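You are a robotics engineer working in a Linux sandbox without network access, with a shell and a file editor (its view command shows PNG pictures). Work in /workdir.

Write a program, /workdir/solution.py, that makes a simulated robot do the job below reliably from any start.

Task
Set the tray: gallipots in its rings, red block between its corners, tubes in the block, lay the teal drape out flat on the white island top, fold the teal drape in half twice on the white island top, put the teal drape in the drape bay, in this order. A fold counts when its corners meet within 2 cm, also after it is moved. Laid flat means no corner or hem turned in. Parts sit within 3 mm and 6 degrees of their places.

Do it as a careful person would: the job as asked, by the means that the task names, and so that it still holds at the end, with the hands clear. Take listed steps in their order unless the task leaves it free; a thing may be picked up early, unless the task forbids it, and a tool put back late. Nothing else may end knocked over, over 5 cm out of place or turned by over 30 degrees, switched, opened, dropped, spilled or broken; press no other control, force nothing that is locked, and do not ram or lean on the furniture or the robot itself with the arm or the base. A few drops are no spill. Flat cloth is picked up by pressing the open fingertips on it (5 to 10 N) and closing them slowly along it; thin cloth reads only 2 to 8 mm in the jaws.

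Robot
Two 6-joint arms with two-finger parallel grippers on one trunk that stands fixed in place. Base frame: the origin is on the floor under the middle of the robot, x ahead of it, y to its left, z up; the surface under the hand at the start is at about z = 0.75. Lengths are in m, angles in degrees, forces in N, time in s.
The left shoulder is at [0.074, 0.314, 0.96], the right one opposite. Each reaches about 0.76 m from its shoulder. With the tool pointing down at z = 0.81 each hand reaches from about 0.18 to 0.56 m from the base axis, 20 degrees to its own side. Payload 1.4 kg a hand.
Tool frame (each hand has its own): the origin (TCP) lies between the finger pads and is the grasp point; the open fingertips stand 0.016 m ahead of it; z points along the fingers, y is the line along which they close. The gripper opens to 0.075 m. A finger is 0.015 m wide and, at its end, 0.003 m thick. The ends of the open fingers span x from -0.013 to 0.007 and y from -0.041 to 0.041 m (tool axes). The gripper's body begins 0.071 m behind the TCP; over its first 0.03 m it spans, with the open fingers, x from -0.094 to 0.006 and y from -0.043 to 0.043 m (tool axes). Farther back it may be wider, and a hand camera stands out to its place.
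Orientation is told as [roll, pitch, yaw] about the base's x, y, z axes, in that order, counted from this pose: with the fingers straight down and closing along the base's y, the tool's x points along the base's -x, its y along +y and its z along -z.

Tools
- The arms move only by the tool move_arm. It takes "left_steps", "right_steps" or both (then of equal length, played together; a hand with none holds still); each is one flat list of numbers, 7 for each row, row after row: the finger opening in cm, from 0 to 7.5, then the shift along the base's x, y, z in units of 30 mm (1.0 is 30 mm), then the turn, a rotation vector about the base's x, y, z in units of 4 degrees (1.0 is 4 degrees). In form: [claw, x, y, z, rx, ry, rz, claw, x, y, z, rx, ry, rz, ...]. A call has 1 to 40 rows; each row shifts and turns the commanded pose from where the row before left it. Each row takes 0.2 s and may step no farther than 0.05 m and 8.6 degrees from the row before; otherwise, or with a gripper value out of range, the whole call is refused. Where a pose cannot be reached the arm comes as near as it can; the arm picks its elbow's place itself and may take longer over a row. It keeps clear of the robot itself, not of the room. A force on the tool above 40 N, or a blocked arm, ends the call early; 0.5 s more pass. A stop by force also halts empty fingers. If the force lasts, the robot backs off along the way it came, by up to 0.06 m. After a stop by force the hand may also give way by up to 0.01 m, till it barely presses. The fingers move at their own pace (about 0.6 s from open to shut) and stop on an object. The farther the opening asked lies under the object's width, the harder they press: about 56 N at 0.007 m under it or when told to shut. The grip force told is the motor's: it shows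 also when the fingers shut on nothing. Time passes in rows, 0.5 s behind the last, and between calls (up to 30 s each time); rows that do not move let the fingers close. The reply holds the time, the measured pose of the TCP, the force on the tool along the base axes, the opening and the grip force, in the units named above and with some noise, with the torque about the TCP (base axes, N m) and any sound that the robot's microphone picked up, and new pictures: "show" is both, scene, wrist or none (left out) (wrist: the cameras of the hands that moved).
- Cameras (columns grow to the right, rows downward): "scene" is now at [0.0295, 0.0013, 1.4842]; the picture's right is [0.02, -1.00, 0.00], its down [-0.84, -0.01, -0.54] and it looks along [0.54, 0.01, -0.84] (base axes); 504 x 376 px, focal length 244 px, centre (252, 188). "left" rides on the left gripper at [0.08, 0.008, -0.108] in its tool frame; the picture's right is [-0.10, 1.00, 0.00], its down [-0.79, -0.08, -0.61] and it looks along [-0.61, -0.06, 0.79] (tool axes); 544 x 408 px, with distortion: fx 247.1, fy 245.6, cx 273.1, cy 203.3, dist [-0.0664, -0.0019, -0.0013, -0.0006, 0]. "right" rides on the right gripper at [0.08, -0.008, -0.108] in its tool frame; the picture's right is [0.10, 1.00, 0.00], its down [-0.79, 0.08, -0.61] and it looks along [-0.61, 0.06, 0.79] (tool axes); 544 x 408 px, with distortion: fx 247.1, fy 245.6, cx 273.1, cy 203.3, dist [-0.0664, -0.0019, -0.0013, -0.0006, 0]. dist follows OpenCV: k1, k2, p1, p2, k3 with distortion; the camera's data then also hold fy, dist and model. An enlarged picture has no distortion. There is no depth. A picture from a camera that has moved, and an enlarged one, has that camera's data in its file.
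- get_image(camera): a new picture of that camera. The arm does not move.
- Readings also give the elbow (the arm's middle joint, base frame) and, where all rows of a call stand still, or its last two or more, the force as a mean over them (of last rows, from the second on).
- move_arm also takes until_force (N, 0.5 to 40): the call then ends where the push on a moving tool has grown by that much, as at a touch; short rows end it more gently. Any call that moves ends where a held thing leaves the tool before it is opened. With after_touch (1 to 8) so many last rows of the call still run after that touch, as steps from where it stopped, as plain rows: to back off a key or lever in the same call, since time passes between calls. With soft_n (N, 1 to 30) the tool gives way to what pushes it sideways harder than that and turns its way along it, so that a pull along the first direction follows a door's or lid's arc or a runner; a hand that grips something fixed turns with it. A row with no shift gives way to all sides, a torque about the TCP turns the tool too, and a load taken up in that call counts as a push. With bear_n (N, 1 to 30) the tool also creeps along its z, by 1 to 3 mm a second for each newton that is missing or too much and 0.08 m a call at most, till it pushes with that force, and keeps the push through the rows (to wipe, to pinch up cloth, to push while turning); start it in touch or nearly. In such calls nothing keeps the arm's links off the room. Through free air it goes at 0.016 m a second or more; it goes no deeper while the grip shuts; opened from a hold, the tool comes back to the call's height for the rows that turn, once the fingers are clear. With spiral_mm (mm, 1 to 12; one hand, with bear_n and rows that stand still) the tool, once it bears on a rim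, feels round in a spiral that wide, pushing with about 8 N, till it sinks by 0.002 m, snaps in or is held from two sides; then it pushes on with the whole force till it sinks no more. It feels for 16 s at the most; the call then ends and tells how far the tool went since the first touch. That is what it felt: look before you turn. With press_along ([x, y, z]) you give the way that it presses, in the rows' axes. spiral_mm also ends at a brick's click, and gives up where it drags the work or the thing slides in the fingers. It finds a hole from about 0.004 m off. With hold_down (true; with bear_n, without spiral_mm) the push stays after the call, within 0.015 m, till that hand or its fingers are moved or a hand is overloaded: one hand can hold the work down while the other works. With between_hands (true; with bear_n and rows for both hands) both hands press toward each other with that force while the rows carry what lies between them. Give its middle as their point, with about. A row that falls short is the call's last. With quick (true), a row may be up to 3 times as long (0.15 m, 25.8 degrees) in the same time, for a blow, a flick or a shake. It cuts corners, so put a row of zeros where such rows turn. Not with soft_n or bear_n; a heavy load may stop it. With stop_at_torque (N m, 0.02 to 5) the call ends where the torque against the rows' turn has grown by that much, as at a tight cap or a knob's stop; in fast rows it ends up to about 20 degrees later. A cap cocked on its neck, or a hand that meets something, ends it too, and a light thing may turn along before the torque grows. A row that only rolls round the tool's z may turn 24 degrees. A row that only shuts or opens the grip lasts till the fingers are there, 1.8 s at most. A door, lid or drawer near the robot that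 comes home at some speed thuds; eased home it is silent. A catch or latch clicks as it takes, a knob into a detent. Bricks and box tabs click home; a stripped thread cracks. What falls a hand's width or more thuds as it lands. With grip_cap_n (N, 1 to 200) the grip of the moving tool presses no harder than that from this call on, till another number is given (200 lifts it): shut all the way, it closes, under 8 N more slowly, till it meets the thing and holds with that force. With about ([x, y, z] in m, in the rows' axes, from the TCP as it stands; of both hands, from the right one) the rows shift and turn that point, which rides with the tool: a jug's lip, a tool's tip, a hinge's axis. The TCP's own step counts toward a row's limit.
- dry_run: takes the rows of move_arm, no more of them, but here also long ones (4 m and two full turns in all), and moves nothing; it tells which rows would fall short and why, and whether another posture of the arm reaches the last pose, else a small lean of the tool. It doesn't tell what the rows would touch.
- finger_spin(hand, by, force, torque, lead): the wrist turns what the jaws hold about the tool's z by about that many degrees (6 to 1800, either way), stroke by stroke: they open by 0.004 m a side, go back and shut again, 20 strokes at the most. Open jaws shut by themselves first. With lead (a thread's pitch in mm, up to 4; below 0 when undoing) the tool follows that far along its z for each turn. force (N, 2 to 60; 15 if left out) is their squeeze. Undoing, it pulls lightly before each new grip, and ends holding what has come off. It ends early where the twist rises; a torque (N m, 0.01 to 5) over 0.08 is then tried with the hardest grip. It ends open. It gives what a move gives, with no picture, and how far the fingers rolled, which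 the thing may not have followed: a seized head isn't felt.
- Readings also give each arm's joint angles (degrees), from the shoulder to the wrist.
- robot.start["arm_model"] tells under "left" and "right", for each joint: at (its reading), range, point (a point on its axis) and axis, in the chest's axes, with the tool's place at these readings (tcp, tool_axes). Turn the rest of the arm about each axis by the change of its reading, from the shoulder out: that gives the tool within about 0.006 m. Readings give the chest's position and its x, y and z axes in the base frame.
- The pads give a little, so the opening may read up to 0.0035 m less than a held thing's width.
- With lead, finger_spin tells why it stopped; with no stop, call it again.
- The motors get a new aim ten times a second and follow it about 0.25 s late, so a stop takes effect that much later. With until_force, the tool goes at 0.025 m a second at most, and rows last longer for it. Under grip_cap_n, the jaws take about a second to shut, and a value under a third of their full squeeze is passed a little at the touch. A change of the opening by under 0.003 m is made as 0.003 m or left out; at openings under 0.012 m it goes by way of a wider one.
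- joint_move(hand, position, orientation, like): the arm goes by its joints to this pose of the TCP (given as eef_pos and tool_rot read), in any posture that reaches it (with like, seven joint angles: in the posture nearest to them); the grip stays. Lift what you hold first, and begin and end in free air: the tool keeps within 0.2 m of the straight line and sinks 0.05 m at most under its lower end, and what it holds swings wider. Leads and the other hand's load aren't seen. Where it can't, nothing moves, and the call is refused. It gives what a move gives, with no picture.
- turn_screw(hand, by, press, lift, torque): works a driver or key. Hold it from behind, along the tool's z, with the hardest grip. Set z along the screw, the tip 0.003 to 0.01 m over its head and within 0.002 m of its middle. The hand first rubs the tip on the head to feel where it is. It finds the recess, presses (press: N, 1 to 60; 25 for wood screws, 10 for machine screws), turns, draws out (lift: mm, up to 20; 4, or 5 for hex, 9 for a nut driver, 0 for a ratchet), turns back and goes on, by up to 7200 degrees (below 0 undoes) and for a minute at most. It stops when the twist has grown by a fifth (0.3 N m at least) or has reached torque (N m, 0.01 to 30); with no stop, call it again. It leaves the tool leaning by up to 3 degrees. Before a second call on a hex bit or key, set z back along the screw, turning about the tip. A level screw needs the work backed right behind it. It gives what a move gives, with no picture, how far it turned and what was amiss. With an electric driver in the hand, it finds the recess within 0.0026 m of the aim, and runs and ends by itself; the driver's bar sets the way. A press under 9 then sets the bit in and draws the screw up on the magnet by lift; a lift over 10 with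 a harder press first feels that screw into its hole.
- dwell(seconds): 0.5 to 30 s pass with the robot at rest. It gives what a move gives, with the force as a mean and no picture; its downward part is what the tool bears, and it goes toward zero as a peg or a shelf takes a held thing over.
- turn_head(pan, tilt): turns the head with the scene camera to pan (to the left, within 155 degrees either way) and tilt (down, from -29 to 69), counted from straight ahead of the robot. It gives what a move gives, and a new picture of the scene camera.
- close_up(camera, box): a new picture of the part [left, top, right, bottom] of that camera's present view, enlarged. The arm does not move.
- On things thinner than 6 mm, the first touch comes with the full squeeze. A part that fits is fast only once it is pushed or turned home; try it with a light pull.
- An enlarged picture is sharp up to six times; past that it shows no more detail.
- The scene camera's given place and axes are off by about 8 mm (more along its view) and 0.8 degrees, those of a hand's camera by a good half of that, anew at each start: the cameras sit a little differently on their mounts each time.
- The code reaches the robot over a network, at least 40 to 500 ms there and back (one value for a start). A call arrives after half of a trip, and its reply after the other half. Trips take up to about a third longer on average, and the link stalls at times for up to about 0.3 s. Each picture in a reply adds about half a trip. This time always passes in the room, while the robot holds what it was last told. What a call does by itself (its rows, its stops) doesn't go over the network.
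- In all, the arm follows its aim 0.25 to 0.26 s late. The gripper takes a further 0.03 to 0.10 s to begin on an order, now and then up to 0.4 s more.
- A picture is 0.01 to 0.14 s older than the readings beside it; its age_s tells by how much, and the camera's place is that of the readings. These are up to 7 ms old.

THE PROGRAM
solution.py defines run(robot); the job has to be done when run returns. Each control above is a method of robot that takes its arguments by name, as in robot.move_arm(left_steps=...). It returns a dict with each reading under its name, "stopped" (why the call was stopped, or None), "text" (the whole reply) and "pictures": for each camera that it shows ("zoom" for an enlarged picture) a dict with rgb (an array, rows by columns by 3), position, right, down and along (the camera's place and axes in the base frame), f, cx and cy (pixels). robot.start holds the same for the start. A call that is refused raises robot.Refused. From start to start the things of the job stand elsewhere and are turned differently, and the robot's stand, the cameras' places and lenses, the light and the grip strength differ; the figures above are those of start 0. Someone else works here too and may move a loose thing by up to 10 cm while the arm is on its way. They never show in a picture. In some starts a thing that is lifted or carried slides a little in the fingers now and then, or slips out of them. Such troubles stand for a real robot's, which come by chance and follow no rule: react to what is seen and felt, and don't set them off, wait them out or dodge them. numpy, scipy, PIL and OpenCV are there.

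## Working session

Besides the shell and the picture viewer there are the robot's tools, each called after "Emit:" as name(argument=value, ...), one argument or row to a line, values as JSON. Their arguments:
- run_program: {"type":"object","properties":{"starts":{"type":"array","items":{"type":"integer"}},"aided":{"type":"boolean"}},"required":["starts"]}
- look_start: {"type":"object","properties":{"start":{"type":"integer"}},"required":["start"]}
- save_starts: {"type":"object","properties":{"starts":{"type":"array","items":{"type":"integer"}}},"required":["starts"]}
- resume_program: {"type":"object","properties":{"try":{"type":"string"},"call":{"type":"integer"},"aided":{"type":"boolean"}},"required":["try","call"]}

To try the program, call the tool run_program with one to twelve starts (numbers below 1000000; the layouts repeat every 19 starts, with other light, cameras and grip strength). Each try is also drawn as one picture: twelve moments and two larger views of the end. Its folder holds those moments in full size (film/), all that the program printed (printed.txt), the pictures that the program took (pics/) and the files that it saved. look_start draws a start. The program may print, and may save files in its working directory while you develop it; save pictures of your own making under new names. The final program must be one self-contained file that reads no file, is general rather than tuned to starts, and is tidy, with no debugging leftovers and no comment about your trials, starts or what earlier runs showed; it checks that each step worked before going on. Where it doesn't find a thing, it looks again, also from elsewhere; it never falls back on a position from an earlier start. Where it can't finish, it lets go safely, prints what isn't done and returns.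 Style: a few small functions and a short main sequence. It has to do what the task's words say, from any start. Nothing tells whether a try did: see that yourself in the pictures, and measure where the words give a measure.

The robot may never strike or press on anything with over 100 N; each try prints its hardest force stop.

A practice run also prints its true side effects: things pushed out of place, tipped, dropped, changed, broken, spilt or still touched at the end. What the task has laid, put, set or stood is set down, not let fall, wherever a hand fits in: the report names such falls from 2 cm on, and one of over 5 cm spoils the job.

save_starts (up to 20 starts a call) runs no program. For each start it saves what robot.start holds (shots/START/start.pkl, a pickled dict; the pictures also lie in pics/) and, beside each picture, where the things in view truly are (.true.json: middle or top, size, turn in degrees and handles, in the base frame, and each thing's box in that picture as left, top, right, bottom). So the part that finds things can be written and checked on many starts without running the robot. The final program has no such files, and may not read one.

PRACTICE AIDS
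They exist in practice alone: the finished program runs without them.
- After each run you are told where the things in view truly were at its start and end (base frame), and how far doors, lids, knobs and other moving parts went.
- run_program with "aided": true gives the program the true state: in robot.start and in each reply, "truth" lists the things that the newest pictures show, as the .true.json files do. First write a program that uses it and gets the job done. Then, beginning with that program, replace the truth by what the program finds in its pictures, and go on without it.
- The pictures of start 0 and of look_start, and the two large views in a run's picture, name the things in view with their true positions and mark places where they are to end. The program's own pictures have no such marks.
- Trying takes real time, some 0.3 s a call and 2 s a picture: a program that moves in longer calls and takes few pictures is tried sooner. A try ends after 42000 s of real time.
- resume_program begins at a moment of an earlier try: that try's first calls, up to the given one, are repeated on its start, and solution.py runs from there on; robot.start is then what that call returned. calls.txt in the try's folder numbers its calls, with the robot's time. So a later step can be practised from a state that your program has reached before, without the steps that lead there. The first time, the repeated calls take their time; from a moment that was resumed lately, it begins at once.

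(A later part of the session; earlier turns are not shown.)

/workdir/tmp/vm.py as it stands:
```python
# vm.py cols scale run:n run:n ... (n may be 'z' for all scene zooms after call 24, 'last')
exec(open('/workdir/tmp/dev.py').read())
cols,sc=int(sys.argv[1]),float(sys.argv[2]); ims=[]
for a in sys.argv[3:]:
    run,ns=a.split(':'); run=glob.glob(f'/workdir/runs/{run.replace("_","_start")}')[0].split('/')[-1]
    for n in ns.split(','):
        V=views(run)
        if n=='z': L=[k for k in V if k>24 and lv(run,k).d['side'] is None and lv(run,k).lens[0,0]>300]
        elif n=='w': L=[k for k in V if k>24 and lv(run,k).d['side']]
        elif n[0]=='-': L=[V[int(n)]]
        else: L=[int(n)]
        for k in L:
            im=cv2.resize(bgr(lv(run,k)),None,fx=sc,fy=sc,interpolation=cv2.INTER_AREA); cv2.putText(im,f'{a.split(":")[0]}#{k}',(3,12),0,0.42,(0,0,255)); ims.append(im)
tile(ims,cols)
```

```bash
cd /workdir && cat dev/p1_base.py
```

```text
"""Sets the transfer tray, then spreads the teal drape, folds it twice and lays it in its bay."""
import cv2
import numpy as np
from scipy.optimize import least_squares
from scipy.spatial.transform import Rotation

TOP = 0.75                     # height of the island top
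FLOOR = TOP + 0.004            # height of the tray's floor
UP = np.array([0.0, 0.0, 1.0])
FINGERS_DOWN = np.diag([-1.0, 1.0, -1.0])
OPEN = 0.075


class Failed(Exception):
    """A step did not work, and trying again has not helped."""


class Slipped(Failed):
    """A thing has left its place or the fingers; the step can begin again."""


# ---------------------------------------------------------------- geometry

def turn(vector):
    return cv2.Rodrigues(np.asarray(vector, float))[0]


def turn_between(a, b):
    return Rotation.from_matrix(b[:3, :3] @ a[:3, :3].T).as_rotvec()


def frame(origin, axes=np.eye(3)):
    pose = np.eye(4)
    pose[:3, :3], pose[:3, 3] = axes, origin
    return pose


def shifted(pose, shift, spin=(0, 0, 0)):
    """The pose moved, and turned about its own origin, in base axes."""
    return frame(pose[:3, 3] + shift, turn(spin) @ pose[:3, :3])


def gap(a, b):
    return np.r_[b[:3, 3] - a[:3, 3], turn_between(a, b)]


def placed(pose, points):
    return np.asarray(points, float) @ pose[:3, :3].T + pose[:3, 3]


def level(xy, z):
    return np.array([xy[0], xy[1], z])


def unit(vector):
    return vector / np.linalg.norm(vector, axis=-1, keepdims=True)


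def heading(vector):
    return np.degrees(np.arctan2(vector[1], vector[0]))


def toward(yaw):
    return np.array([np.cos(np.radians(yaw)), np.sin(np.radians(yaw)), 0.0])


def wrapped(angle, period=360):
    return (angle + period / 2) % period - period / 2


def hand_pose(point, yaw, lean=0.0):
    """Tool pose with a level closing line, the fingers leaning towards yaw."""
    return frame(point, turn(UP * np.radians(yaw)) @ turn([0, -np.radians(lean), 0]) @ FINGERS_DOWN)


class View:
    """A picture with its camera: `told` is the camera's pose as read, `pose` the corrected one."""

    def __init__(self, picture, correct, cast):
        axes = np.stack([picture["right"], picture["down"], picture["along"]], axis=1)
        self.told = frame(picture["position"], Rotation.from_matrix(axes).as_matrix())
        self.correct = correct
        self.refresh()
        self.lens = np.array([[picture["f"], 0, picture["cx"] - 0.5],
                              [0, picture.get("fy", picture["f"]), picture["cy"] - 0.5], [0, 0, 1]])
        self.dist = np.array(picture.get("dist", np.zeros(5)), float)
        self.rgb = (picture["rgb"] / cast).astype(np.float32)
        self.size = np.array(self.rgb.shape[1::-1])

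    def refresh(self):
        self.pose = self.correct(self.told)

    @property
    def origin(self):
        return self.pose[:3, 3]

    def project(self, points):
        local = placed(np.linalg.inv(self.pose), points)
        flat = local[..., :2] / np.maximum(local[..., 2:], 1e-3)
        x, y = np.moveaxis(np.clip(flat, -1.6, 1.6), -1, 0)
        k1, k2, p1, p2, k3 = self.dist
        r2 = x * x + y * y
        k = 1 + r2 * (k1 + r2 * (k2 + r2 * k3))
        bent = [x * k + 2 * p1 * x * y + p2 * (r2 + 2 * x * x), y * k + 2 * p2 * x * y + p1 * (r2 + 2 * y * y)]
        return np.stack(bent, axis=-1) * self.lens.diagonal()[:2] + self.lens[:2, 2]

    def local_rays(self, pixels):
        pixels = np.asarray(pixels, float).reshape(-1, 1, 2)
        if not len(pixels):
            return np.zeros((0, 3))
        flat = cv2.undistortPointsIter(pixels, self.lens, self.dist, None, None, (3, 20, 1e-6))[:, 0]
        return np.c_[flat, np.ones(len(flat))]

    def rays(self, pixels):
        return self.local_rays(pixels) @ self.pose[:3, :3].T

    def on_level(self, pixels, z):
        return meet_level(self.origin, self.rays(pixels), z)

    def shows(self, pixels, margin=3):
        return np.all((pixels > margin) & (pixels < self.size - 1 - margin), axis=-1)

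    def sample(self, image, points):
        return sample(image, self.project(points))


def meet_level(origin, rays, z):
    return origin + rays * ((z - origin[2]) / np.minimum(rays[:, 2], -1e-6))[:, None]


def sample(image, pixels):
    """Image values at fractional pixels, which come as rows by columns by 2."""
    pixels = pixels.astype(np.float32)
    return cv2.remap(image, pixels[..., 0], pixels[..., 1], cv2.INTER_LINEAR, borderMode=cv2.BORDER_REPLICATE)


def colour_cast(rgb):
    """A camera's colour cast, judged from the lighter ones of the pixels that are nearly grey."""
    some = rgb[::4, ::4].reshape(-1, 3).astype(float)
    some = some[(some.max(1) < 250) & (some.min(1) > 0.55 * some.max(1)) & (some.min(1) > 50)]
    if len(some) < 200:
        return np.ones(3)
    some = some[some[:, 0] >= np.median(some[:, 0])]
    return np.median(some / some.mean(1, keepdims=True), axis=0)


# ---------------------------------------------------------------- arms

JOINTS = [0, 1, 3, 4, 5, 6]                                    # the third reading is no joint
FRICTION = np.radians([0.2, 0.55, 0.45, 0.45, 0.4, 0.35])      # how far a moving joint trails its aim
STIFFNESS = np.array([80.0, 80, 80, 20, 10, 10])               # N m / rad
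SAG = 0.00015                                                  # m / N by which the arm bends unread
ELBOW_BENT = np.radians(27)
STAND = np.array([0.176, 0.44, 0.858])                          # the arms keep out of this box round the robot
HAND_BALLS = np.array([[0.08, 0, -0.108, 0.026], [0.03, 0, -0.14, 0.015],          # camera and its rod
                       [-0.044, 0.018, -0.112, 0.046], [-0.044, -0.018, -0.112, 0.046],
                       [-0.01, 0.042, -0.09, 0.018], [-0.01, -0.042, -0.09, 0.018], [-0.03, 0, -0.06, 0.035]])
LINK_RADII = (0.06, 0.045, 0.04, 0.04)
NO_BALLS = np.zeros((0, 4))


class Arm:
    """Kinematics of one arm, with the errors of its joint readings and of its camera's mount."""

    def __init__(self, side, start):
        model, chest = start["arm_model"][side], np.array(start["chest position"])
        self.side = side
        self.zero = np.radians(model["at"])[JOINTS]
        self.limits = np.radians(model["range"])[JOINTS] + np.radians([4, -4])
        self.limits[2, 0] = ELBOW_BENT
        self.points = np.array(model["point"])[JOINTS] + chest
        self.axes = unit(np.array(model["axis"])[JOINTS])
        self.tool = frame(model["tcp"] + chest, Rotation.from_matrix(np.transpose(model["tool_axes"])).as_matrix())
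        self.offsets, self.mount = np.zeros(6), np.zeros(6)
        self.lead = np.array([-FRICTION, FRICTION])   # aim minus angle, turning down and up
        self.way = np.zeros(6)
        self.obstacles = NO_BALLS
        self.read(start)
        self.aim, self.opening = self.angles, OPEN

    def read(self, reply):
        axes = Rotation.from_euler("xyz", reply[self.side + "_tool_rot"], degrees=True).as_matrix()
        told = frame(reply[self.side + "_eef_pos"], axes @ FINGERS_DOWN)
        self.angles = np.radians(reply[self.side + "_joint angles"])[JOINTS]
        pose, jacobian = self.forward(self.angles)
        weight = np.array([1, 1, 1, 0.1, 0.1, 0.1])
        self.angles = self.angles + damped_solve(jacobian * weight[:, None], gap(pose, told) * weight, 0.05)
        self.told = told
        self.width = reply[self.side + "_width"]
        self.force = np.array(reply[self.side + "_contact_force"])

    def chain(self, angles):
        """The joints' points and axes, and the tool's pose, at these joint angles."""
        chain, points, axes = np.eye(4), [], []
        for point, axis, angle in zip(self.points, self.axes, angles - self.zero):
            points.append(placed(chain, point))
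            axes.append(chain[:3, :3] @ axis)
            spin = turn(axis * angle)
            chain = chain @ frame(point - spin @ point, spin)
        return np.array(points), np.array(axes), chain @ self.tool

    def forward(self, angles):
        """Tool pose and Jacobian at these joint angles."""
        points, axes, pose = self.chain(angles)
        return pose, np.vstack([np.cross(axes, pose[:3, 3] - points).T, axes.T])

    def hull(self, angles):
        """Balls, as x, y, z and radius, that cover the hand and then the arm."""
        points, _, pose = self.chain(angles)
        links = [np.c_[np.linspace(a, b, 7), np.full(7, radius)]
                 for a, b, radius in zip(points[1:], points[2:], LINK_RADII)]
        return np.vstack([np.c_[placed(pose, HAND_BALLS[:, :3]), HAND_BALLS[:, 3]], *links])

    def solve(self, pose, angles=None):
        """Joint readings that put the tool at this true pose, and whether they reach it."""
        if angles is None:
            swing = np.radians(self.bearing(pose[:3, 3])) * self.axes[0, 2]
            angles = np.r_[swing, np.radians([25, 95, 50, 90, 0])]
        weight, miss = np.array([1, 1, 1, 0.2, 0.2, 0.2]), 0
        for _ in range(30):
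            now, jacobian = self.forward(angles + self.offsets)
            error = gap(now, pose) * weight
            if np.linalg.norm(error) < 5e-5 or abs(miss - np.linalg.norm(error)) < 0.01 * miss:
                break
            miss = np.linalg.norm(error)
            step = damped_solve(jacobian * weight[:, None], error, 0.01)
            angles = np.clip(angles + step * min(1, 0.4 / np.abs(step).max()), *self.limits.T)
        return angles, np.linalg.norm(error) < 1e-3

    def strain(self, pose, other=NO_BALLS, force=0):
        """How awkward a pose is: infinite where it is out of reach or the hand has no room."""
        angles, found = self.solve(pose)
        if not found or np.any(np.abs(angles[:, None] - self.limits) < 0.05) or self.room(angles, force) < 0:
            return np.inf
        crowding = max(0, 0.045 - ball_gap(self.hull(angles + self.offsets), other))
        return max(0, 50 - np.degrees(angles[2])) + 3000 * crowding

    def reaches(self, *poses):
        return all(self.strain(pose) < np.inf for pose in poses)

    def room(self, angles, force=0):
        """The hand's distance from the robot's stand, from the island and from what stands on it."""
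        aim = angles + self.yielding(angles, -UP * force) if force else angles
        told, true = self.hull(aim)[:len(HAND_BALLS)], self.hull(angles + self.offsets)
        stand = (np.abs(told[:, :3]) - told[:, 3:] - STAND).max(1).min()
        return min(stand, (true[:, 2] - true[:, 3]).min() - TOP - 0.006, ball_gap(true, self.obstacles))

    def yielding(self, angles, push):
        """How far the joints' aims have to lie beyond their angles for the tool to push so."""
        return self.forward(angles)[1][:3].T @ push / STIFFNESS

    def bearing(self, point):
        return heading(point - self.points[0])

    def true_tool(self, angles, told, offsets):
        return self.forward(angles + offsets)[0] @ np.linalg.inv(self.forward(angles)[0]) @ told

    @property
    def pose(self):
        return self.true_tool(self.angles, self.told, self.offsets)

    @property
    def point(self):
        return self.pose[:3, 3]

    def correct_by(self, shift):
        """Takes it that the tool truly lies shifted by so much from where it was thought to be."""
        self.offsets = self.offsets + damped_solve(self.forward(self.angles)[1], np.r_[shift, 0, 0, 0], 0.02)

    def camera_correction(self):
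        """A function from the camera's told pose to its true one, for the present posture."""
        angles, told = self.angles, self.told

        def correct(camera, errors=None):
            errors = np.r_[self.offsets, self.mount] if errors is None else errors
            on_tool = shifted(np.linalg.inv(told) @ camera, errors[6:9], errors[9:])
            return self.true_tool(angles, told, errors[:6]) @ on_tool
        return correct

    def aims(self, poses, push):
        """Joint aims that follow the poses, leading friction and pushing with the given force."""
        angles, aims = self.angles, []
        for pose in poses:
            before, angles = angles, self.solve(pose, angles)[0]
            if np.linalg.norm(self.forward(angles + self.offsets)[0][:3, 3] - pose[:3, 3]) > 0.01:
                raise Failed(f"a place is out of the {self.side} arm's reach")
            self.way = np.clip(self.way + (angles - before) / np.radians(0.06), -1, 1)
            lead = (self.lead[0] * (1 - self.way) + self.lead[1] * (1 + self.way)) / 2
            aims.append(angles + lead + self.yielding(angles, push))
        self.goal = angles
        return aims

    def learn_lead(self):
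        self.aim = self.angles + np.clip(self.aim - self.angles, -0.035, 0.035)
        short = np.clip(self.goal - self.angles, -0.01, 0.01) * 0.6
        self.lead += np.outer([1, 0], short * (self.way < -0.5)) + np.outer([0, 1], short * (self.way > 0.5))
        self.lead = np.clip(self.lead, np.array([-3 * FRICTION, -FRICTION]), np.array([FRICTION, 3 * FRICTION]))

    def row(self, aim, opening):
        step = gap(self.forward(self.aim)[0], self.forward(aim)[0])
        self.aim = aim
        return [opening * 100, *(step[:3] / 0.03), *(np.degrees(step[3:]) / 4)]


def ball_gap(some, others):
    gaps = np.linalg.norm(some[:, None, :3] - others[:, :3], axis=2) - some[:, 3:] - others[:, 3]
    return gaps.min(initial=1.0)


def damped_solve(matrix, wanted, damping):
    return matrix.T @ np.linalg.solve(matrix @ matrix.T + damping ** 2 * np.eye(len(wanted)), wanted)


def steps_needed(a, b, shift, degrees):
    step = gap(a, b)
    return max(1, int(np.ceil(max(np.linalg.norm(step[:3]) / shift, np.degrees(np.linalg.norm(step[3:])) / degrees))))


class Rig:
    """The robot: moves its arms along true poses and takes pictures with corrected cameras."""

    def __init__(self, robot):
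        self.robot = robot
        self.left, self.right = self.arms = [Arm(side, robot.start) for side in ("left", "right")]
        self.head_errors = np.zeros(6)
        self.casts = {camera: colour_cast(picture["rgb"]) for camera, picture in robot.start["pictures"].items()}
        self.scene = self.view(robot.start["pictures"]["scene"])
        self.eyes = {arm: (self.view(robot.start["pictures"][arm.side], arm), arm.pose) for arm in self.arms}

    def other(self, arm):
        return self.right if arm is self.left else self.left

    def hull_beside(self, arm):
        other = self.other(arm)
        return other.hull(other.angles + other.offsets)

    def view(self, picture, arm=None):
        if arm:
            return View(picture, arm.camera_correction(), self.casts[arm.side])
        return View(picture, self.correct_head, self.casts["scene"])

    def correct_head(self, camera, errors=None):
        errors = self.head_errors if errors is None else errors
        return camera @ frame(errors[:3], turn(errors[3:]))

    def call(self, tool, **arguments):
        reply = getattr(self.robot, tool)(**arguments)
        for arm in self.arms:
            if arm.side + "_eef_pos" in reply:
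                arm.read(reply)
        return reply

    def look(self, arm=None):
        """A whole picture from this arm's camera, or from the head's."""
        camera = arm.side if arm else "scene"
        view = self.view(self.call("get_image", camera=camera)["pictures"][camera], arm)
        if not arm:
            self.scene = view
        return view

    def zoom(self, points, arm=None):
        """A picture from this arm's camera, or from the head's, enlarged to hold these points."""
        whole = self.scene
        if arm:
            whole, hand = self.eyes[arm]
            points = placed(hand @ np.linalg.inv(arm.pose), points)
        pixels, size = whole.project(points), whole.size
        half = size / 2 * np.clip((np.ptp(pixels, axis=0) / size).max(), 1 / 6, 1)
        middle = np.clip((pixels.min(0) + pixels.max(0)) / 2, half, size - half)
        box = [int(round(edge)) for edge in (*(middle - half), *(middle + half))]
        return self.view(self.call("close_up", camera=arm.side if arm else "scene", box=box)["pictures"]["zoom"], arm)

    def play(self, aims, openings=None, **options):
        """Sends the arms through joint aims; returns why they were stopped, or None."""
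        if self.clearance(aims) < 0.008:
            raise Failed("the arms would get in each other's way")
        rows, longest = {arm: [] for arm in aims}, (0.14, 24) if options.get("quick") else (0.047, 8)
        for index in range(len(next(iter(aims.values())))):
            ends = {arm: (arm.aim, aims[arm][index]) for arm in aims}
            parts = max(steps_needed(arm.forward(a)[0], arm.forward(b)[0], *longest) for arm, (a, b) in ends.items())
            for arm, (a, b) in ends.items():
                opening = openings[arm][index] if openings else arm.opening
                rows[arm] += [arm.row(a + (b - a) * (part + 1) / parts, opening) for part in range(parts)]
                arm.opening = opening
        for first in range(0, len(next(iter(rows.values()))), 40):
            steps = {arm.side + "_steps": np.ravel(rows[arm][first:first + 40]).tolist() for arm in aims}
            reply = self.call("move_arm", **steps, **options)
            halted = [arm for arm in aims if reply["stopped"] or f"{arm.side} hand out of reach" in reply["text"]]
            for arm in halted:
                arm.aim, arm.way = arm.angles, np.zeros(6)
            if halted:
                return reply["stopped"] or "out of reach"
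        return None

    def clearance(self, aims):
        """How near the arms come to each other on their way through these joint aims."""
        count = len(next(iter(aims.values())))
        hulls = [[arm.hull(angles + arm.offsets) for angles in aims.get(arm, [arm.angles] * count)] for arm in self.arms]
        return min(map(ball_gap, *hulls))

    def move(self, paths, speed=0.18, push=(0, 0, 0), learn=True, **options):
        """Takes each arm in straight lines through its poses, all in step."""
        last, poses = {arm: arm.pose for arm in paths}, {arm: [] for arm in paths}
        for index in range(len(next(iter(paths.values())))):
            count = max(steps_needed(last[arm], paths[arm][index], speed * 0.2, 7.5) for arm in paths)
            for arm in paths:
                step = gap(last[arm], paths[arm][index])
                poses[arm] += [shifted(last[arm], step[:3] * part, step[3:] * part)
                               for part in np.arange(1, count + 1) / count]
                last[arm] = paths[arm][index]
        stopped = self.play({arm: arm.aims(poses[arm], np.array(push)) for arm in paths}, **options)
        if learn and not stopped and not np.any(push):
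            for arm in paths:
                arm.learn_lead()
        return stopped

    def travel(self, goals, **options):
        """Swings each arm through the free air to its pose, round its own base and evenly in height."""
        if not all(arm.solve(pose)[1] for arm, pose in goals.items()):
            raise Failed("a place is out of reach")
        ends = {arm: (arm.angles, arm.solve(pose)[0]) for arm, pose in goals.items()}
        count = max(max(steps_needed(arm.pose, goals[arm], 0.033, 5.5), int(np.abs(b - a).max() / 0.11))
                    for arm, (a, b) in ends.items())
        paths = {arm: [arm.forward(angles + arm.offsets)[0] for angles in np.linspace(a, b, count + 1)[1:]]
                 for arm, (a, b) in ends.items()}
        for arm, path in paths.items():
            for pose, z in zip(path, np.linspace(arm.point[2], path[-1][2, 3], count + 1)[1:]):
                pose[2, 3] = z
        return self.move(paths, speed=0.23, **options)

    def settle(self, poses, within=0.001, tries=4):
        """Repeats a move until friction leaves the tools no farther off than that."""
        for _ in range(tries):
            off = {arm: [pose] for arm, pose in poses.items() if np.linalg.norm(pose[:3, 3] - arm.point) > within}
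            if not off or self.move(off):
                break

    def press(self, arm, pose, force):
        """Presses on a surface that is expected at this pose; returns how much lower it was felt."""
        self.move({arm: [shifted(pose, UP * 0.012)]}, speed=0.1)
        stages = [(0.009, 0), (0.006, 0), (0.003, 0), (0, 0), (0, 1 / 3), (0, 2 / 3), (0, 1)]
        self.play({arm: [arm.aims([shifted(pose, UP * z)], -UP * force * part)[0] for z, part in stages]})
        lower = pose[2, 3] - arm.point[2] - force * SAG
        arm.correct_by(UP * lower)
        return lower

    def feel_top(self, arm, pose, force):
        """Presses till the surface is felt where it is expected."""
        for _ in range(3):
            if abs(self.press(arm, pose, force)) < 0.004:
                return

    def grip(self, arms, opening, steps=1, **options):
        openings = {arm: np.linspace(arm.opening, opening, steps + 1)[1:] for arm in arms}
        return self.play({arm: [arm.aim] * steps for arm in arms}, openings, **options)
```

```bash
cd /workdir && cat dev/p4_drape_sight.py dev/p6_main.py dev/dbg.py; cat tmp/ed.py; cat tmp/cov.py; cat tmp/k.sh
```

```text
# ---------------------------------------------------------------- seeing the drape

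CLOTH = TOP + 0.002                # height of the drape's hems
DRAPE = np.array([0.412, 0.353])    # its length and width


def teal_mask(view):
    """The drape's pixels, with those that its sheen makes pale."""
    red, green, blue = colours(view)
    hue, strength = (blue < 1.12 * green) & (blue > red), (green - red - 4) / (green + red + 1)
    _, labels = cv2.connectedComponents((hue & (strength > 0.075)).astype(np.uint8))
    sure = np.bincount(labels[hue & (strength > 0.22)], minlength=labels.max() + 1)
    return (sure > np.maximum(20, 0.02 * np.bincount(labels.ravel())))[labels] & (labels > 0)


def teal_outline(view, z=CLOTH):
    """Points along the drape's outline, where it shows against something light."""
    mask = teal_mask(view)
    if mask.sum() < 100:
        return np.zeros((0, 3))
    pixels = outline(view, mask, view.rgb[..., 0])
    lightest = cv2.dilate(colours(view)[0], np.ones((17, 17)))[tuple(np.round(pixels).astype(int).T[::-1])]
    return view.on_level(pixels[lightest > 1.3 * np.median(view.rgb[..., 0][mask]) + 15], z)


def flat_points(points):
    return np.asarray(points, np.float32)[:, :2].copy()


def picture_drape(rig):
    """An enlarged picture of the drape from the head, and the drape's outline in it."""
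    for view in head_views(rig):
        patches = [view.on_level(pixels_of(blob), CLOTH) for blob in blobs(teal_mask(view), 300)]
        patch = next((patch for patch in patches if np.linalg.norm(patch.mean(0)[:2]) < 0.85), None)
        if patch is not None and view.shows(view.project(patch)).all():
            hull = cv2.convexHull(flat_points(patch))
            close = rig.zoom(np.vstack([patch + [0.03, 0.03, 0], patch - [0.03, 0.03, 0]]))
            points = teal_outline(close)
            points = points[[cv2.pointPolygonTest(hull, point, True) > -0.015 for point in flat_points(points)]]
            if len(points) > 100:
                return close, points
    raise Failed("the drape was not found")


def survey_drape(rig):
    return picture_drape(rig)[1]


def near_hem(points):
    """The left and right ends of the widest side that faces the robot and is about straight."""
    hull = cv2.approxPolyDP(cv2.convexHull(flat_points(points)), 0.005, True)[:, 0]
    hull = np.c_[hull, np.full(len(hull), CLOTH)]
    sides = [(a, b) for a in hull for b in hull
             if a[1] > b[1] and ((a - hull) @ np.cross(unit(a - b), UP)).max() < 0.022]
    return max(sides, key=lambda side: side[0][1] - side[1][1])


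def four_corners(points):
    """The corners of an outline: near left, near right, far right and far left."""
    yaw = wrapped(cv2.minAreaRect(flat_points(points))[2], 90)
    return np.array([points[(points @ toward(yaw + angle)).argmax()] for angle in (135, 225, 315, 45)])


def side_lengths(corners):
    return np.linalg.norm(corners - np.roll(corners, -1, axis=0), axis=1)


def sight_corner(points, guess, along, inward, doubt):
    """The corner of an outline, near the guess, from which its sides run these two ways; or None."""
    near = points[np.linalg.norm((points - guess)[:, :2], axis=1) < doubt + 0.015]
    if not len(near):
        return None
    tip = corner = near[(near @ (along + inward)).argmin()]
    for way, across in ((along, inward), (inward, along)):
        run, aside = (points - tip) @ way, (points - tip) @ across
        aside = aside[(np.abs(run - 0.02) < 0.011) & (np.abs(aside + 0.4 * run) < run)]
        if len(aside) < 3:
            return None
        corner = corner + across * np.median(aside)
    return corner if apart(corner, guess) < doubt else None


def sight_hem(points, guess, inward):
    """The point of an outline that lies straight in or out from the guess; or None."""
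    depth, aside = (points - guess) @ inward, (points - guess) @ np.cross(UP, inward)
    depth = depth[(np.abs(aside) < 0.025) & (np.abs(depth) < 0.03)]
    return guess + inward * np.median(depth) if len(depth) >= 6 else None


def has_size(points, sides, play):
    """Whether an outline is a rectangle with these sides, ahead and across, so that nothing is turned in or out."""
    corners = four_corners(points)
    polygon = flat_points(corners)
    astray = np.percentile([abs(cv2.pointPolygonTest(polygon, point, True)) for point in flat_points(points)], 99)
    log('NOTE size', ((side_lengths(corners) - np.tile(sides[::-1], 2)) * 1000).round(), round(astray * 1000))
    return max(*np.abs(side_lengths(corners) - np.tile(sides[::-1], 2)), astray) < play


def blunt_corners(points):
    """Tells for each corner whether its tip is turned in."""
    corners = four_corners(points)
    return [np.ptp(points[(points - corner) @ way < 0.006] @ np.cross(UP, way)) > 0.0185
            for corner, way in zip(corners, unit(corners.mean(0) - corners))]


def turned_hem(view, corners):
    """Points where the upper half of the folded drape has an edge well short of the far side."""
    back = unit([1, 1, -1, -1] @ corners)
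    grid = np.linspace(corners[3], corners[2], 300)[12:-12] + np.arange(0.025, 0.095, 0.001)[:, None, None] * back
    shade = cv2.blur(np.log(view.sample(colours(view)[1], grid) + 10), (7, 1))
    edges = np.abs(shade[3:] - shade[:-3]) > 0.1
    return grid[3:][edges & (edges.any(0).sum() > 20)]


# ---------------------------------------------------------------- the job

def give_up(rig):
    """Sets down whatever the hands hold, and takes them clear."""
    holding = [arm for arm in rig.arms if arm.opening == 0 and arm.width > EMPTY]
    steps = [lambda: rig.move({arm: [shifted(arm.pose, UP * min(0, TOP + 0.03 - arm.point[2]))] for arm in holding}, speed=0.06),
             lambda: rig.grip(holding, OPEN)] * bool(holding)
    for step in steps + [lambda: withdraw(rig, rig.right), lambda: withdraw(rig, rig.left)]:
        try:
            step()
        except (Failed, rig.robot.Refused):
            for arm in rig.arms:
                arm.aim = arm.angles


JOB = [("set the tray", set_tray), ("lay the drape out flat", lay_flat), ("fold the drape in half", fold_once),
       ("fold it in half again", fold_again), ("put the drape in its bay", stow)]


def run(robot):
    rig, to_do = Rig(robot), list(JOB)
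    try:
        tray = get_bearings(rig)
        while to_do:
            to_do[0][1](rig, tray)
            log(stage(rig, tray, to_do[0][1].__name__))
            del to_do[0]
    except (Failed, robot.Refused) as trouble:
        log(failed())
        give_up(rig)
        print(f"Stopped because {trouble}. Not done: {', '.join(name for name, _ in to_do)}.")

# ---- development only
import builtins, pickle, time, sys
np.set_printoptions(precision=4,suppress=True,linewidth=200)
_LOG=open("log.txt","w")
def log(*a):
    if a[0] is not None: builtins.print(*a,file=_LOG,flush=True)
QUALITY=[]
def quality(spare): QUALITY[:] = np.round(spare).astype(int).tolist()
TRUTH={}
_call=Rig.call
_N=[0]
_T=[time.process_time()]
def call(self,tool,**kw):
    cpu=time.process_time()-_T[0]
    r=_call(self,tool,**kw); _N[0]+=1; _T[0]=time.process_time()
    if r.get('truth'):
        names={t['name'] for t in r['truth']}
        for n in names: TRUTH[n]=[t for t in r['truth'] if t['name']==n]
    s=f"#{_N[0]} {tool} t={r.get('time')}"+(f" cpu={cpu:.1f}" if cpu>1 else '')
    for a in self.arms:
        if a.side+'_steps' in kw:
            e=''
            if hasattr(a,'goal'): e='err '+str(((a.forward(a.angles)[0]-a.forward(a.goal)[0])[:3,3]*1000).round(1))+str(np.degrees(a.angles-a.goal).round(1))
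            s+=f" | {a.side[0]} n={len(kw[a.side+'_steps'])//7} at {a.point} {e} F{a.force} w={a.width} g={r[a.side+'_grasp_force']}"
    s+=' '+str({k:v for k,v in kw.items() if not k.endswith('_steps')} or '')
    extra=[l for l in r['text'].split('\n') if not l.startswith(('time','left_','right_','chest','head','left joints','right joints')) and 'times; it has' not in l]
    log(s,*extra)
    return r
Rig.call=call
_view=Rig.view
VIEWS=[]
def view(self,picture,arm=None):
    v=_view(self,picture,arm); v.n=_N[0]
    pickle.dump(dict(n=_N[0],picture={k:x for k,x in picture.items()},pose=v.pose,side=arm and arm.side,tool=arm.pose if arm else None,width=arm.width if arm else None,arms=[a.pose for a in self.arms],state=[{k:x for k,x in a.__dict__.items()} for a in self.arms],head=self.head_errors,cast=self.casts[arm.side if arm else 'scene'],truth=dict(TRUTH)),open(f'view_{_N[0]:03d}.pkl','wb'))
    return v
Rig.view=view
def dump(rig,name,**extra):
    pickle.dump(dict(arms=[{k:v for k,v in a.__dict__.items()} for a in rig.arms],head=rig.head_errors,casts=rig.casts,eyes=[(rig.eyes[a][0].pose,rig.eyes[a][0].lens,rig.eyes[a][0].dist,rig.eyes[a][0].size,rig.eyes[a][1]) for a in rig.arms],n=_N[0],**extra),open(name+'.pkl','wb'))
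    log('DUMP',name,'at call',_N[0])
def drape_truth(rig):
    t=TRUTH.get('teal drape')
    if t: log('DRAPE',{k:v for k,v in t[0].items() if k not in('name','corners')}); return np.array(t[0]['own_corners'])

def restore(robot):
    import base64
    sts=[pickle.loads(base64.b64decode(x)) for x in STATE]
    st=min(sts,key=lambda st:sum(np.abs(np.radians(robot.start[d['side']+'_joint angles'])[JOINTS]-d['angles']).sum() for d in st['arms'])+abs(st['time']-robot.start['time'])*(0.01 if st['time'] else 0))
    rig=Rig.__new__(Rig); rig.robot=robot; rig.arms=[]
    for d in st['arms']:
        a=Arm.__new__(Arm); a.obstacles=np.zeros((0,4)); a.__dict__.update(d); rig.arms.append(a)
    rig.left,rig.right=rig.arms; rig.head_errors=st['head']; _N[0]=st['n']
    rig.casts=st.get('casts') or {c:np.ones(3) for c in('scene','left','right')}
    rig.eyes={}
    for a,e in zip(rig.arms,st.get('eyes',[None,None])):
        if e is None: rig.eyes[a]=(rig.look(a),a.pose); continue
        v=View.__new__(View); v.pose,v.lens,v.dist,v.size=e[:4]; rig.eyes[a]=(v,e[4])
    rig.look()
    return rig,st
def corners(rig=None):
    if not TRUTH: return np.zeros((4,3))
    if rig: rig.look()
    t=TRUTH['teal drape'][0]; c=np.array(t['own_corners'])
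    log('DRAPE',(c[:,:3]*1000).round().astype(int).tolist(),{k:v for k,v in t.items() if k not in('name','corners','own_corners','box','centre','size')})
    return c
def snap(rig,pts=None):
    c=corners(rig) if pts is None else pts
    m=np.array(TRUTH['teal drape'][0]['centre']); pts=np.vstack([c,m])
    return rig.zoom(np.vstack([pts+[0.06,0.06,0],pts-[0.06,0.06,0]]))

_clear=Rig.clearance
def clearance(self,aims):
    c=_clear(self,aims)
    if c<0.03: log('NOTE key clearance',round(c,3))
    for a,L in aims.items():
        ob=min(ball_gap(a.hull(q+a.offsets),a.obstacles[a.obstacles[:,2]>TOP+0.015]) for q in L)
        if ob<0.004: log('NOTE key obstacle',a.side[0],round(ob,3),_N[0]+1)
    return c
Rig.clearance=clearance
import re
def load(n):
    global s,path
    import glob; path=glob.glob(f'/workdir/dev/{n}*.py')[0]; s=open(path).read()
def save(): open(path,'w').write(s)
def rep(a,b):
    global s
    assert s.count(a)==1,(s.count(a),a)
    s=s.replace(a,b); save()
def cut(name,new=''):
    global s
    m=re.search(rf'^def {name}\(.*?(?=^[^\s]|\Z)',s[:],re.S|re.M); s=s[:m.start()]+(new.strip('\n')+'\n\n\n' if new else '')+s[m.end():]; save()
exec(open('/workdir/tmp/dev.py').read())
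import re
for d in sorted(glob.glob(f'/workdir/runs/{sys.argv[1]}_*')):
    run=d.split('/')[-1]; out=[]
    for n in re.findall(r'PEEKE (\d+)',open(d+'/log.txt').read()):
        v=lv(run,int(n)); M=teal_mask(v).astype(np.float32); s=''
        for z in (0.014,0.008,0.002,-0.004,-0.01,-0.016,-0.022,-0.028,-0.034):
            t=placed(v.d['tool'],[[0,y,z] for y in (0.037,-0.037)]); t=t[t[:,2].argmin()]
            s+='#' if v.sample(M,t[None,None])[0,0]>0.5 else '.'
        out.append(v.d['side'][0]+' '+s)
    print(run,out)
#!/bin/bash
# k.sh RUN.. : one-line digest of reports
cd /workdir; for r in "$@"; do for d in $(ls -dv runs/$r*); do echo -n "${d#runs/}: "; grep -E "^NOTE .*(max [0-9]|FAILED)|^NOTE (layers|key|trace)|DUMP|stopped" $d/log.txt | grep -v "NOTE lay_flat\|left the\|blunt .0 0 0 0" | sed -E "s/NOTE (key )?//; s/DUMP [a-z0-9_]* at call /@/; s/, / /g; s/ \| .* (stopped in)/ \1/; s/\[\(.run.*\((.[a-z_]*. [0-9]*)\) \((.[a-z_]*. [0-9]*)\) \((.[a-z_]*. [0-9]*)\)\]/\1 \2 \3/; s/'//g; s/\] \[/,/g; s/\[\[/[/; s/\]\]/]/; s/  */ /g; s/trace corner/c/" | cut -c1-150 | tr '\n' ';' ; echo; done; done
```

```bash
cd /workdir && cat tmp/t8.py; cat tmp/f2.py; cat tmp/tp.py; ls runs | tail -15; for s in 21 26 36; do echo == $s; grep NOTE runs/097_start$s/log.txt | tail -22; done
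```

```text
# t8.py EXPERIMENT step : kinematics only, with an experiment's overrides
import sys; exp=sys.argv.pop(1)
src=open('/workdir/tmp/t6.py').read().replace("def attempt(","TRUTH={}; set_tubes=None; exec(open('/workdir/dev/%s.py').read().split('#RUN')[0])\ndef attempt("%exp,1)
exec(src)
import sys,re,glob,ast,numpy as np
for r in sys.argv[1:]:
  for d in sorted(glob.glob(f'/workdir/runs/{r}*'),key=lambda s:int(s.split('start')[1])):
    L=open(d+'/log.txt').read().split('\n')
    e=[i for i,l in enumerate(L) if l.startswith('NOTE fold_again') or l.startswith('NOTE fold_strip')]
    if not e: continue
    i=max(k for k in range(e[0]) if L[k].startswith('NOTE release'))
    dr=lambda k:np.array(ast.literal_eval(L[k][6:L[k].index(']]')+2]))
    pre=dr(max(k for k in range(i) if L[k].startswith('DRAPE'))); post=dr(max(k for k in range(e[0]) if L[k].startswith('DRAPE')))
    rel=ast.literal_eval(L[i][13:])
    fr=[l[10:].replace(' ','') for l in L[i-22:i] if l.startswith('NOTE free')]
    print(d.split('/')[-1],'D',pre[3][:2],'L',rel[0][0],rel[0][4],'R',rel[1][0],rel[1][4],'pre B',pre[1]-pre[3],'C',pre[2]-pre[3],'post B',post[1]-post[3],'C',post[2]-post[3],'dD',(post[3]-pre[3])[:2]); print('    ',fr)
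# tp.py scale side RUN_START.. : survey / touch-down / entry / before closing / closed, for the first trace of that side
import sys,re,glob,subprocess
sc,side=sys.argv[1:3]; args=[]
for a in sys.argv[3:]:
    L=open(f'/workdir/runs/{a.replace("_","_start")}/log.txt').read()
    m=re.search(r'PEEK (\d+)\nNOTE trace '+side,L); R=L[m.end():]
    ns=[m[1],re.search(r'#(\d+) get_image',R)[1]]+[re.search(k+r' (\d+)',R)[1] for k in ('PEEKE','PEEKC','PEEKW')]
    args.append(a+':'+','.join(ns))
subprocess.run(['python3','/workdir/tmp/vm.py','5',sc]+args)
096_start33
096_start35
096_start36
097_start20
097_start21
097_start23
097_start25
097_start26
097_start28
097_start29
097_start30
097_start33
097_start34
097_start35
097_start36
== 21
NOTE trace in (0.045, 36, 54) (24, 54) [392, -295]
NOTE key traced r 0.0026
NOTE t [[-3, 0, 10], [-1, 3, 3]] max 10
NOTE release [([446, -122, 767], 'took', [14, 14], 'z', [0.31, -0.41, -0.86], 'y', [0.78, 0.62, -0.01])]
NOTE g [[-3, 0, 10], [1, 2, 3]] max 10
NOTE trace l (24, 54) [400, -111] [150, 40]
NOTE key obstacle l -0.009 150
NOTE trace in (0.045, 36, 54) (24, 54) [397, -110]
NOTE key traced l 0.0024
NOTE t [[-3, -1, 10], [2, 1, 3]] max 10
NOTE free right None
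NOTE free left None
NOTE free right ([-3, 3], [9, -2])
NOTE free left ([2, -1], [27, 197])
NOTE free right ([1, 1], [10, -2])
NOTE free left ([-1, 0], [26, 197])
NOTE release [([-38, -24, 16], 'took', [14, 23], 'z', [0.06, -0.41, -0.91], 'y', [0.99, -0.1, 0.11]), ([-23, 20, 16], 'took', [14, 23], 'z', [-0.32, 0.44, -0.84], 'y', [-0.91, 0.1, 0.4])]
NOTE size [  5.   5. -16.   6.] 11
NOTE fold_again [[-3, -3, 1], [8, 1, 1], [0, -1, 4]] max 11
NOTE key gather l 0.0037 lean 36 [18. 19.]
NOTE release [([433, 225, 764], 'took', [18, 18], 'z', [0.22, -0.35, -0.91], 'y', [0.85, 0.52, 0.0])]
NOTE stow [[-2, 0, 1], [3, 5, 2], [-10, 3, 5]] max 13
== 26
NOTE trace r (24, 54) [422, -265] [161, 23]
NOTE trace in (0.045, 36, 54) (24, 54) [407, -275]
NOTE key traced r 0.0025
NOTE t [[-1, -6, 8], [0, -1, 1]] max 10
NOTE release [([454, -99, 769], 'took', [13, 13], 'z', [0.34, -0.39, -0.86], 'y', [0.75, 0.66, -0.01])]
NOTE g [[-2, -6, 8], [2, -4, -2]] max 10
NOTE trace l (24, 54) [409, -88] [152, 41]
NOTE trace in (0.045, 36, 54) (24, 54) [405, -87]
NOTE key traced l 0.0025
NOTE t [[-2, -5, 8], [2, -3, -2]] max 9
NOTE free right None
NOTE free left None
NOTE free right ([-6, -8], [-4, -11])
NOTE free left ([2, 10], [4, 186])
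NOTE free right ([-1, -2], [-4, -8])
NOTE free left ([1, 0], [4, 186])
NOTE release [([-35, -27, 15], 'took', [14, 23], 'z', [-0.01, -0.42, -0.91], 'y', [1.0, -0.04, 0.01]), ([-25, 20, 15], 'took', [14, 23], 'z', [-0.35, 0.42, -0.84], 'y', [-0.91, 0.04, 0.4])]
NOTE size [ 9.  0. -8.  6.] 9
NOTE fold_again [[-1, -7, 1], [13, -10, 0], [7, -8, 5]] max 16
NOTE key gather l 0.007 lean 42 [16. 16.]
NOTE release [([476, 319, 769], 'took', [16, 16], 'z', [0.13, -0.4, -0.91], 'y', [0.95, 0.31, 0.0])]
NOTE stow [[-1, -3, 2], [10, -7, 7], [0, -4, 6]] max 14
== 36
NOTE trace r (24, 54) [406, -286] [160, 28]
NOTE trace in (0.055, 36, 54) (24, 54) [403, -296]
NOTE key traced r 0.0018
NOTE t [[-3, 0, 10], [2, -5, 24]] max 24
NOTE release [([434, -123, 764], 'took', [16, 16], 'z', [0.35, -0.37, -0.86], 'y', [0.71, 0.7, -0.01])]
NOTE g [[-3, -2, 8], [32, 7, 73]] max 80
NOTE trace l (24, 54) [396, -106] [166, 38]
NOTE trace in (0.045, 36, 54) (24, 54) [392, -113]
NOTE key traced l 0.0018
NOTE t [[-1, -1, 8], [71, -93, 74]] max 138
NOTE free right ([-32, 10], [10, 8])
NOTE free left None
NOTE free right ([2, 1], [13, 8])
NOTE free left ([30, -10], [206, 12])
NOTE free right ([0, 2], [13, 10])
NOTE free left ([-1, 3], [196, 5])
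NOTE release [([-36, -29, 14], 'took', [14, 23], 'z', [0.02, -0.42, -0.91], 'y', [1.0, 0.01, 0.02]), ([-23, 15, 17], 'took', [14, 23], 'z', [-0.35, 0.4, -0.85], 'y', [-0.92, 0.0, 0.38])]
NOTE size [-28.  15.  -8.  20.] 17
NOTE fold_again [[1, -3, 2], [21, -3, 0], [-159, 221, 0]] max 287
NOTE key gather l 0.0024 lean 42 [20. 15.]
NOTE release [([423, 276, 766], 'took', [18, 18], 'z', [0.13, -0.37, -0.92], 'y', [0.92, 0.39, -0.02])]
NOTE stow [[-1, -4, 8], [38, 50, 3], [-5, 339, 20]] max 343
```

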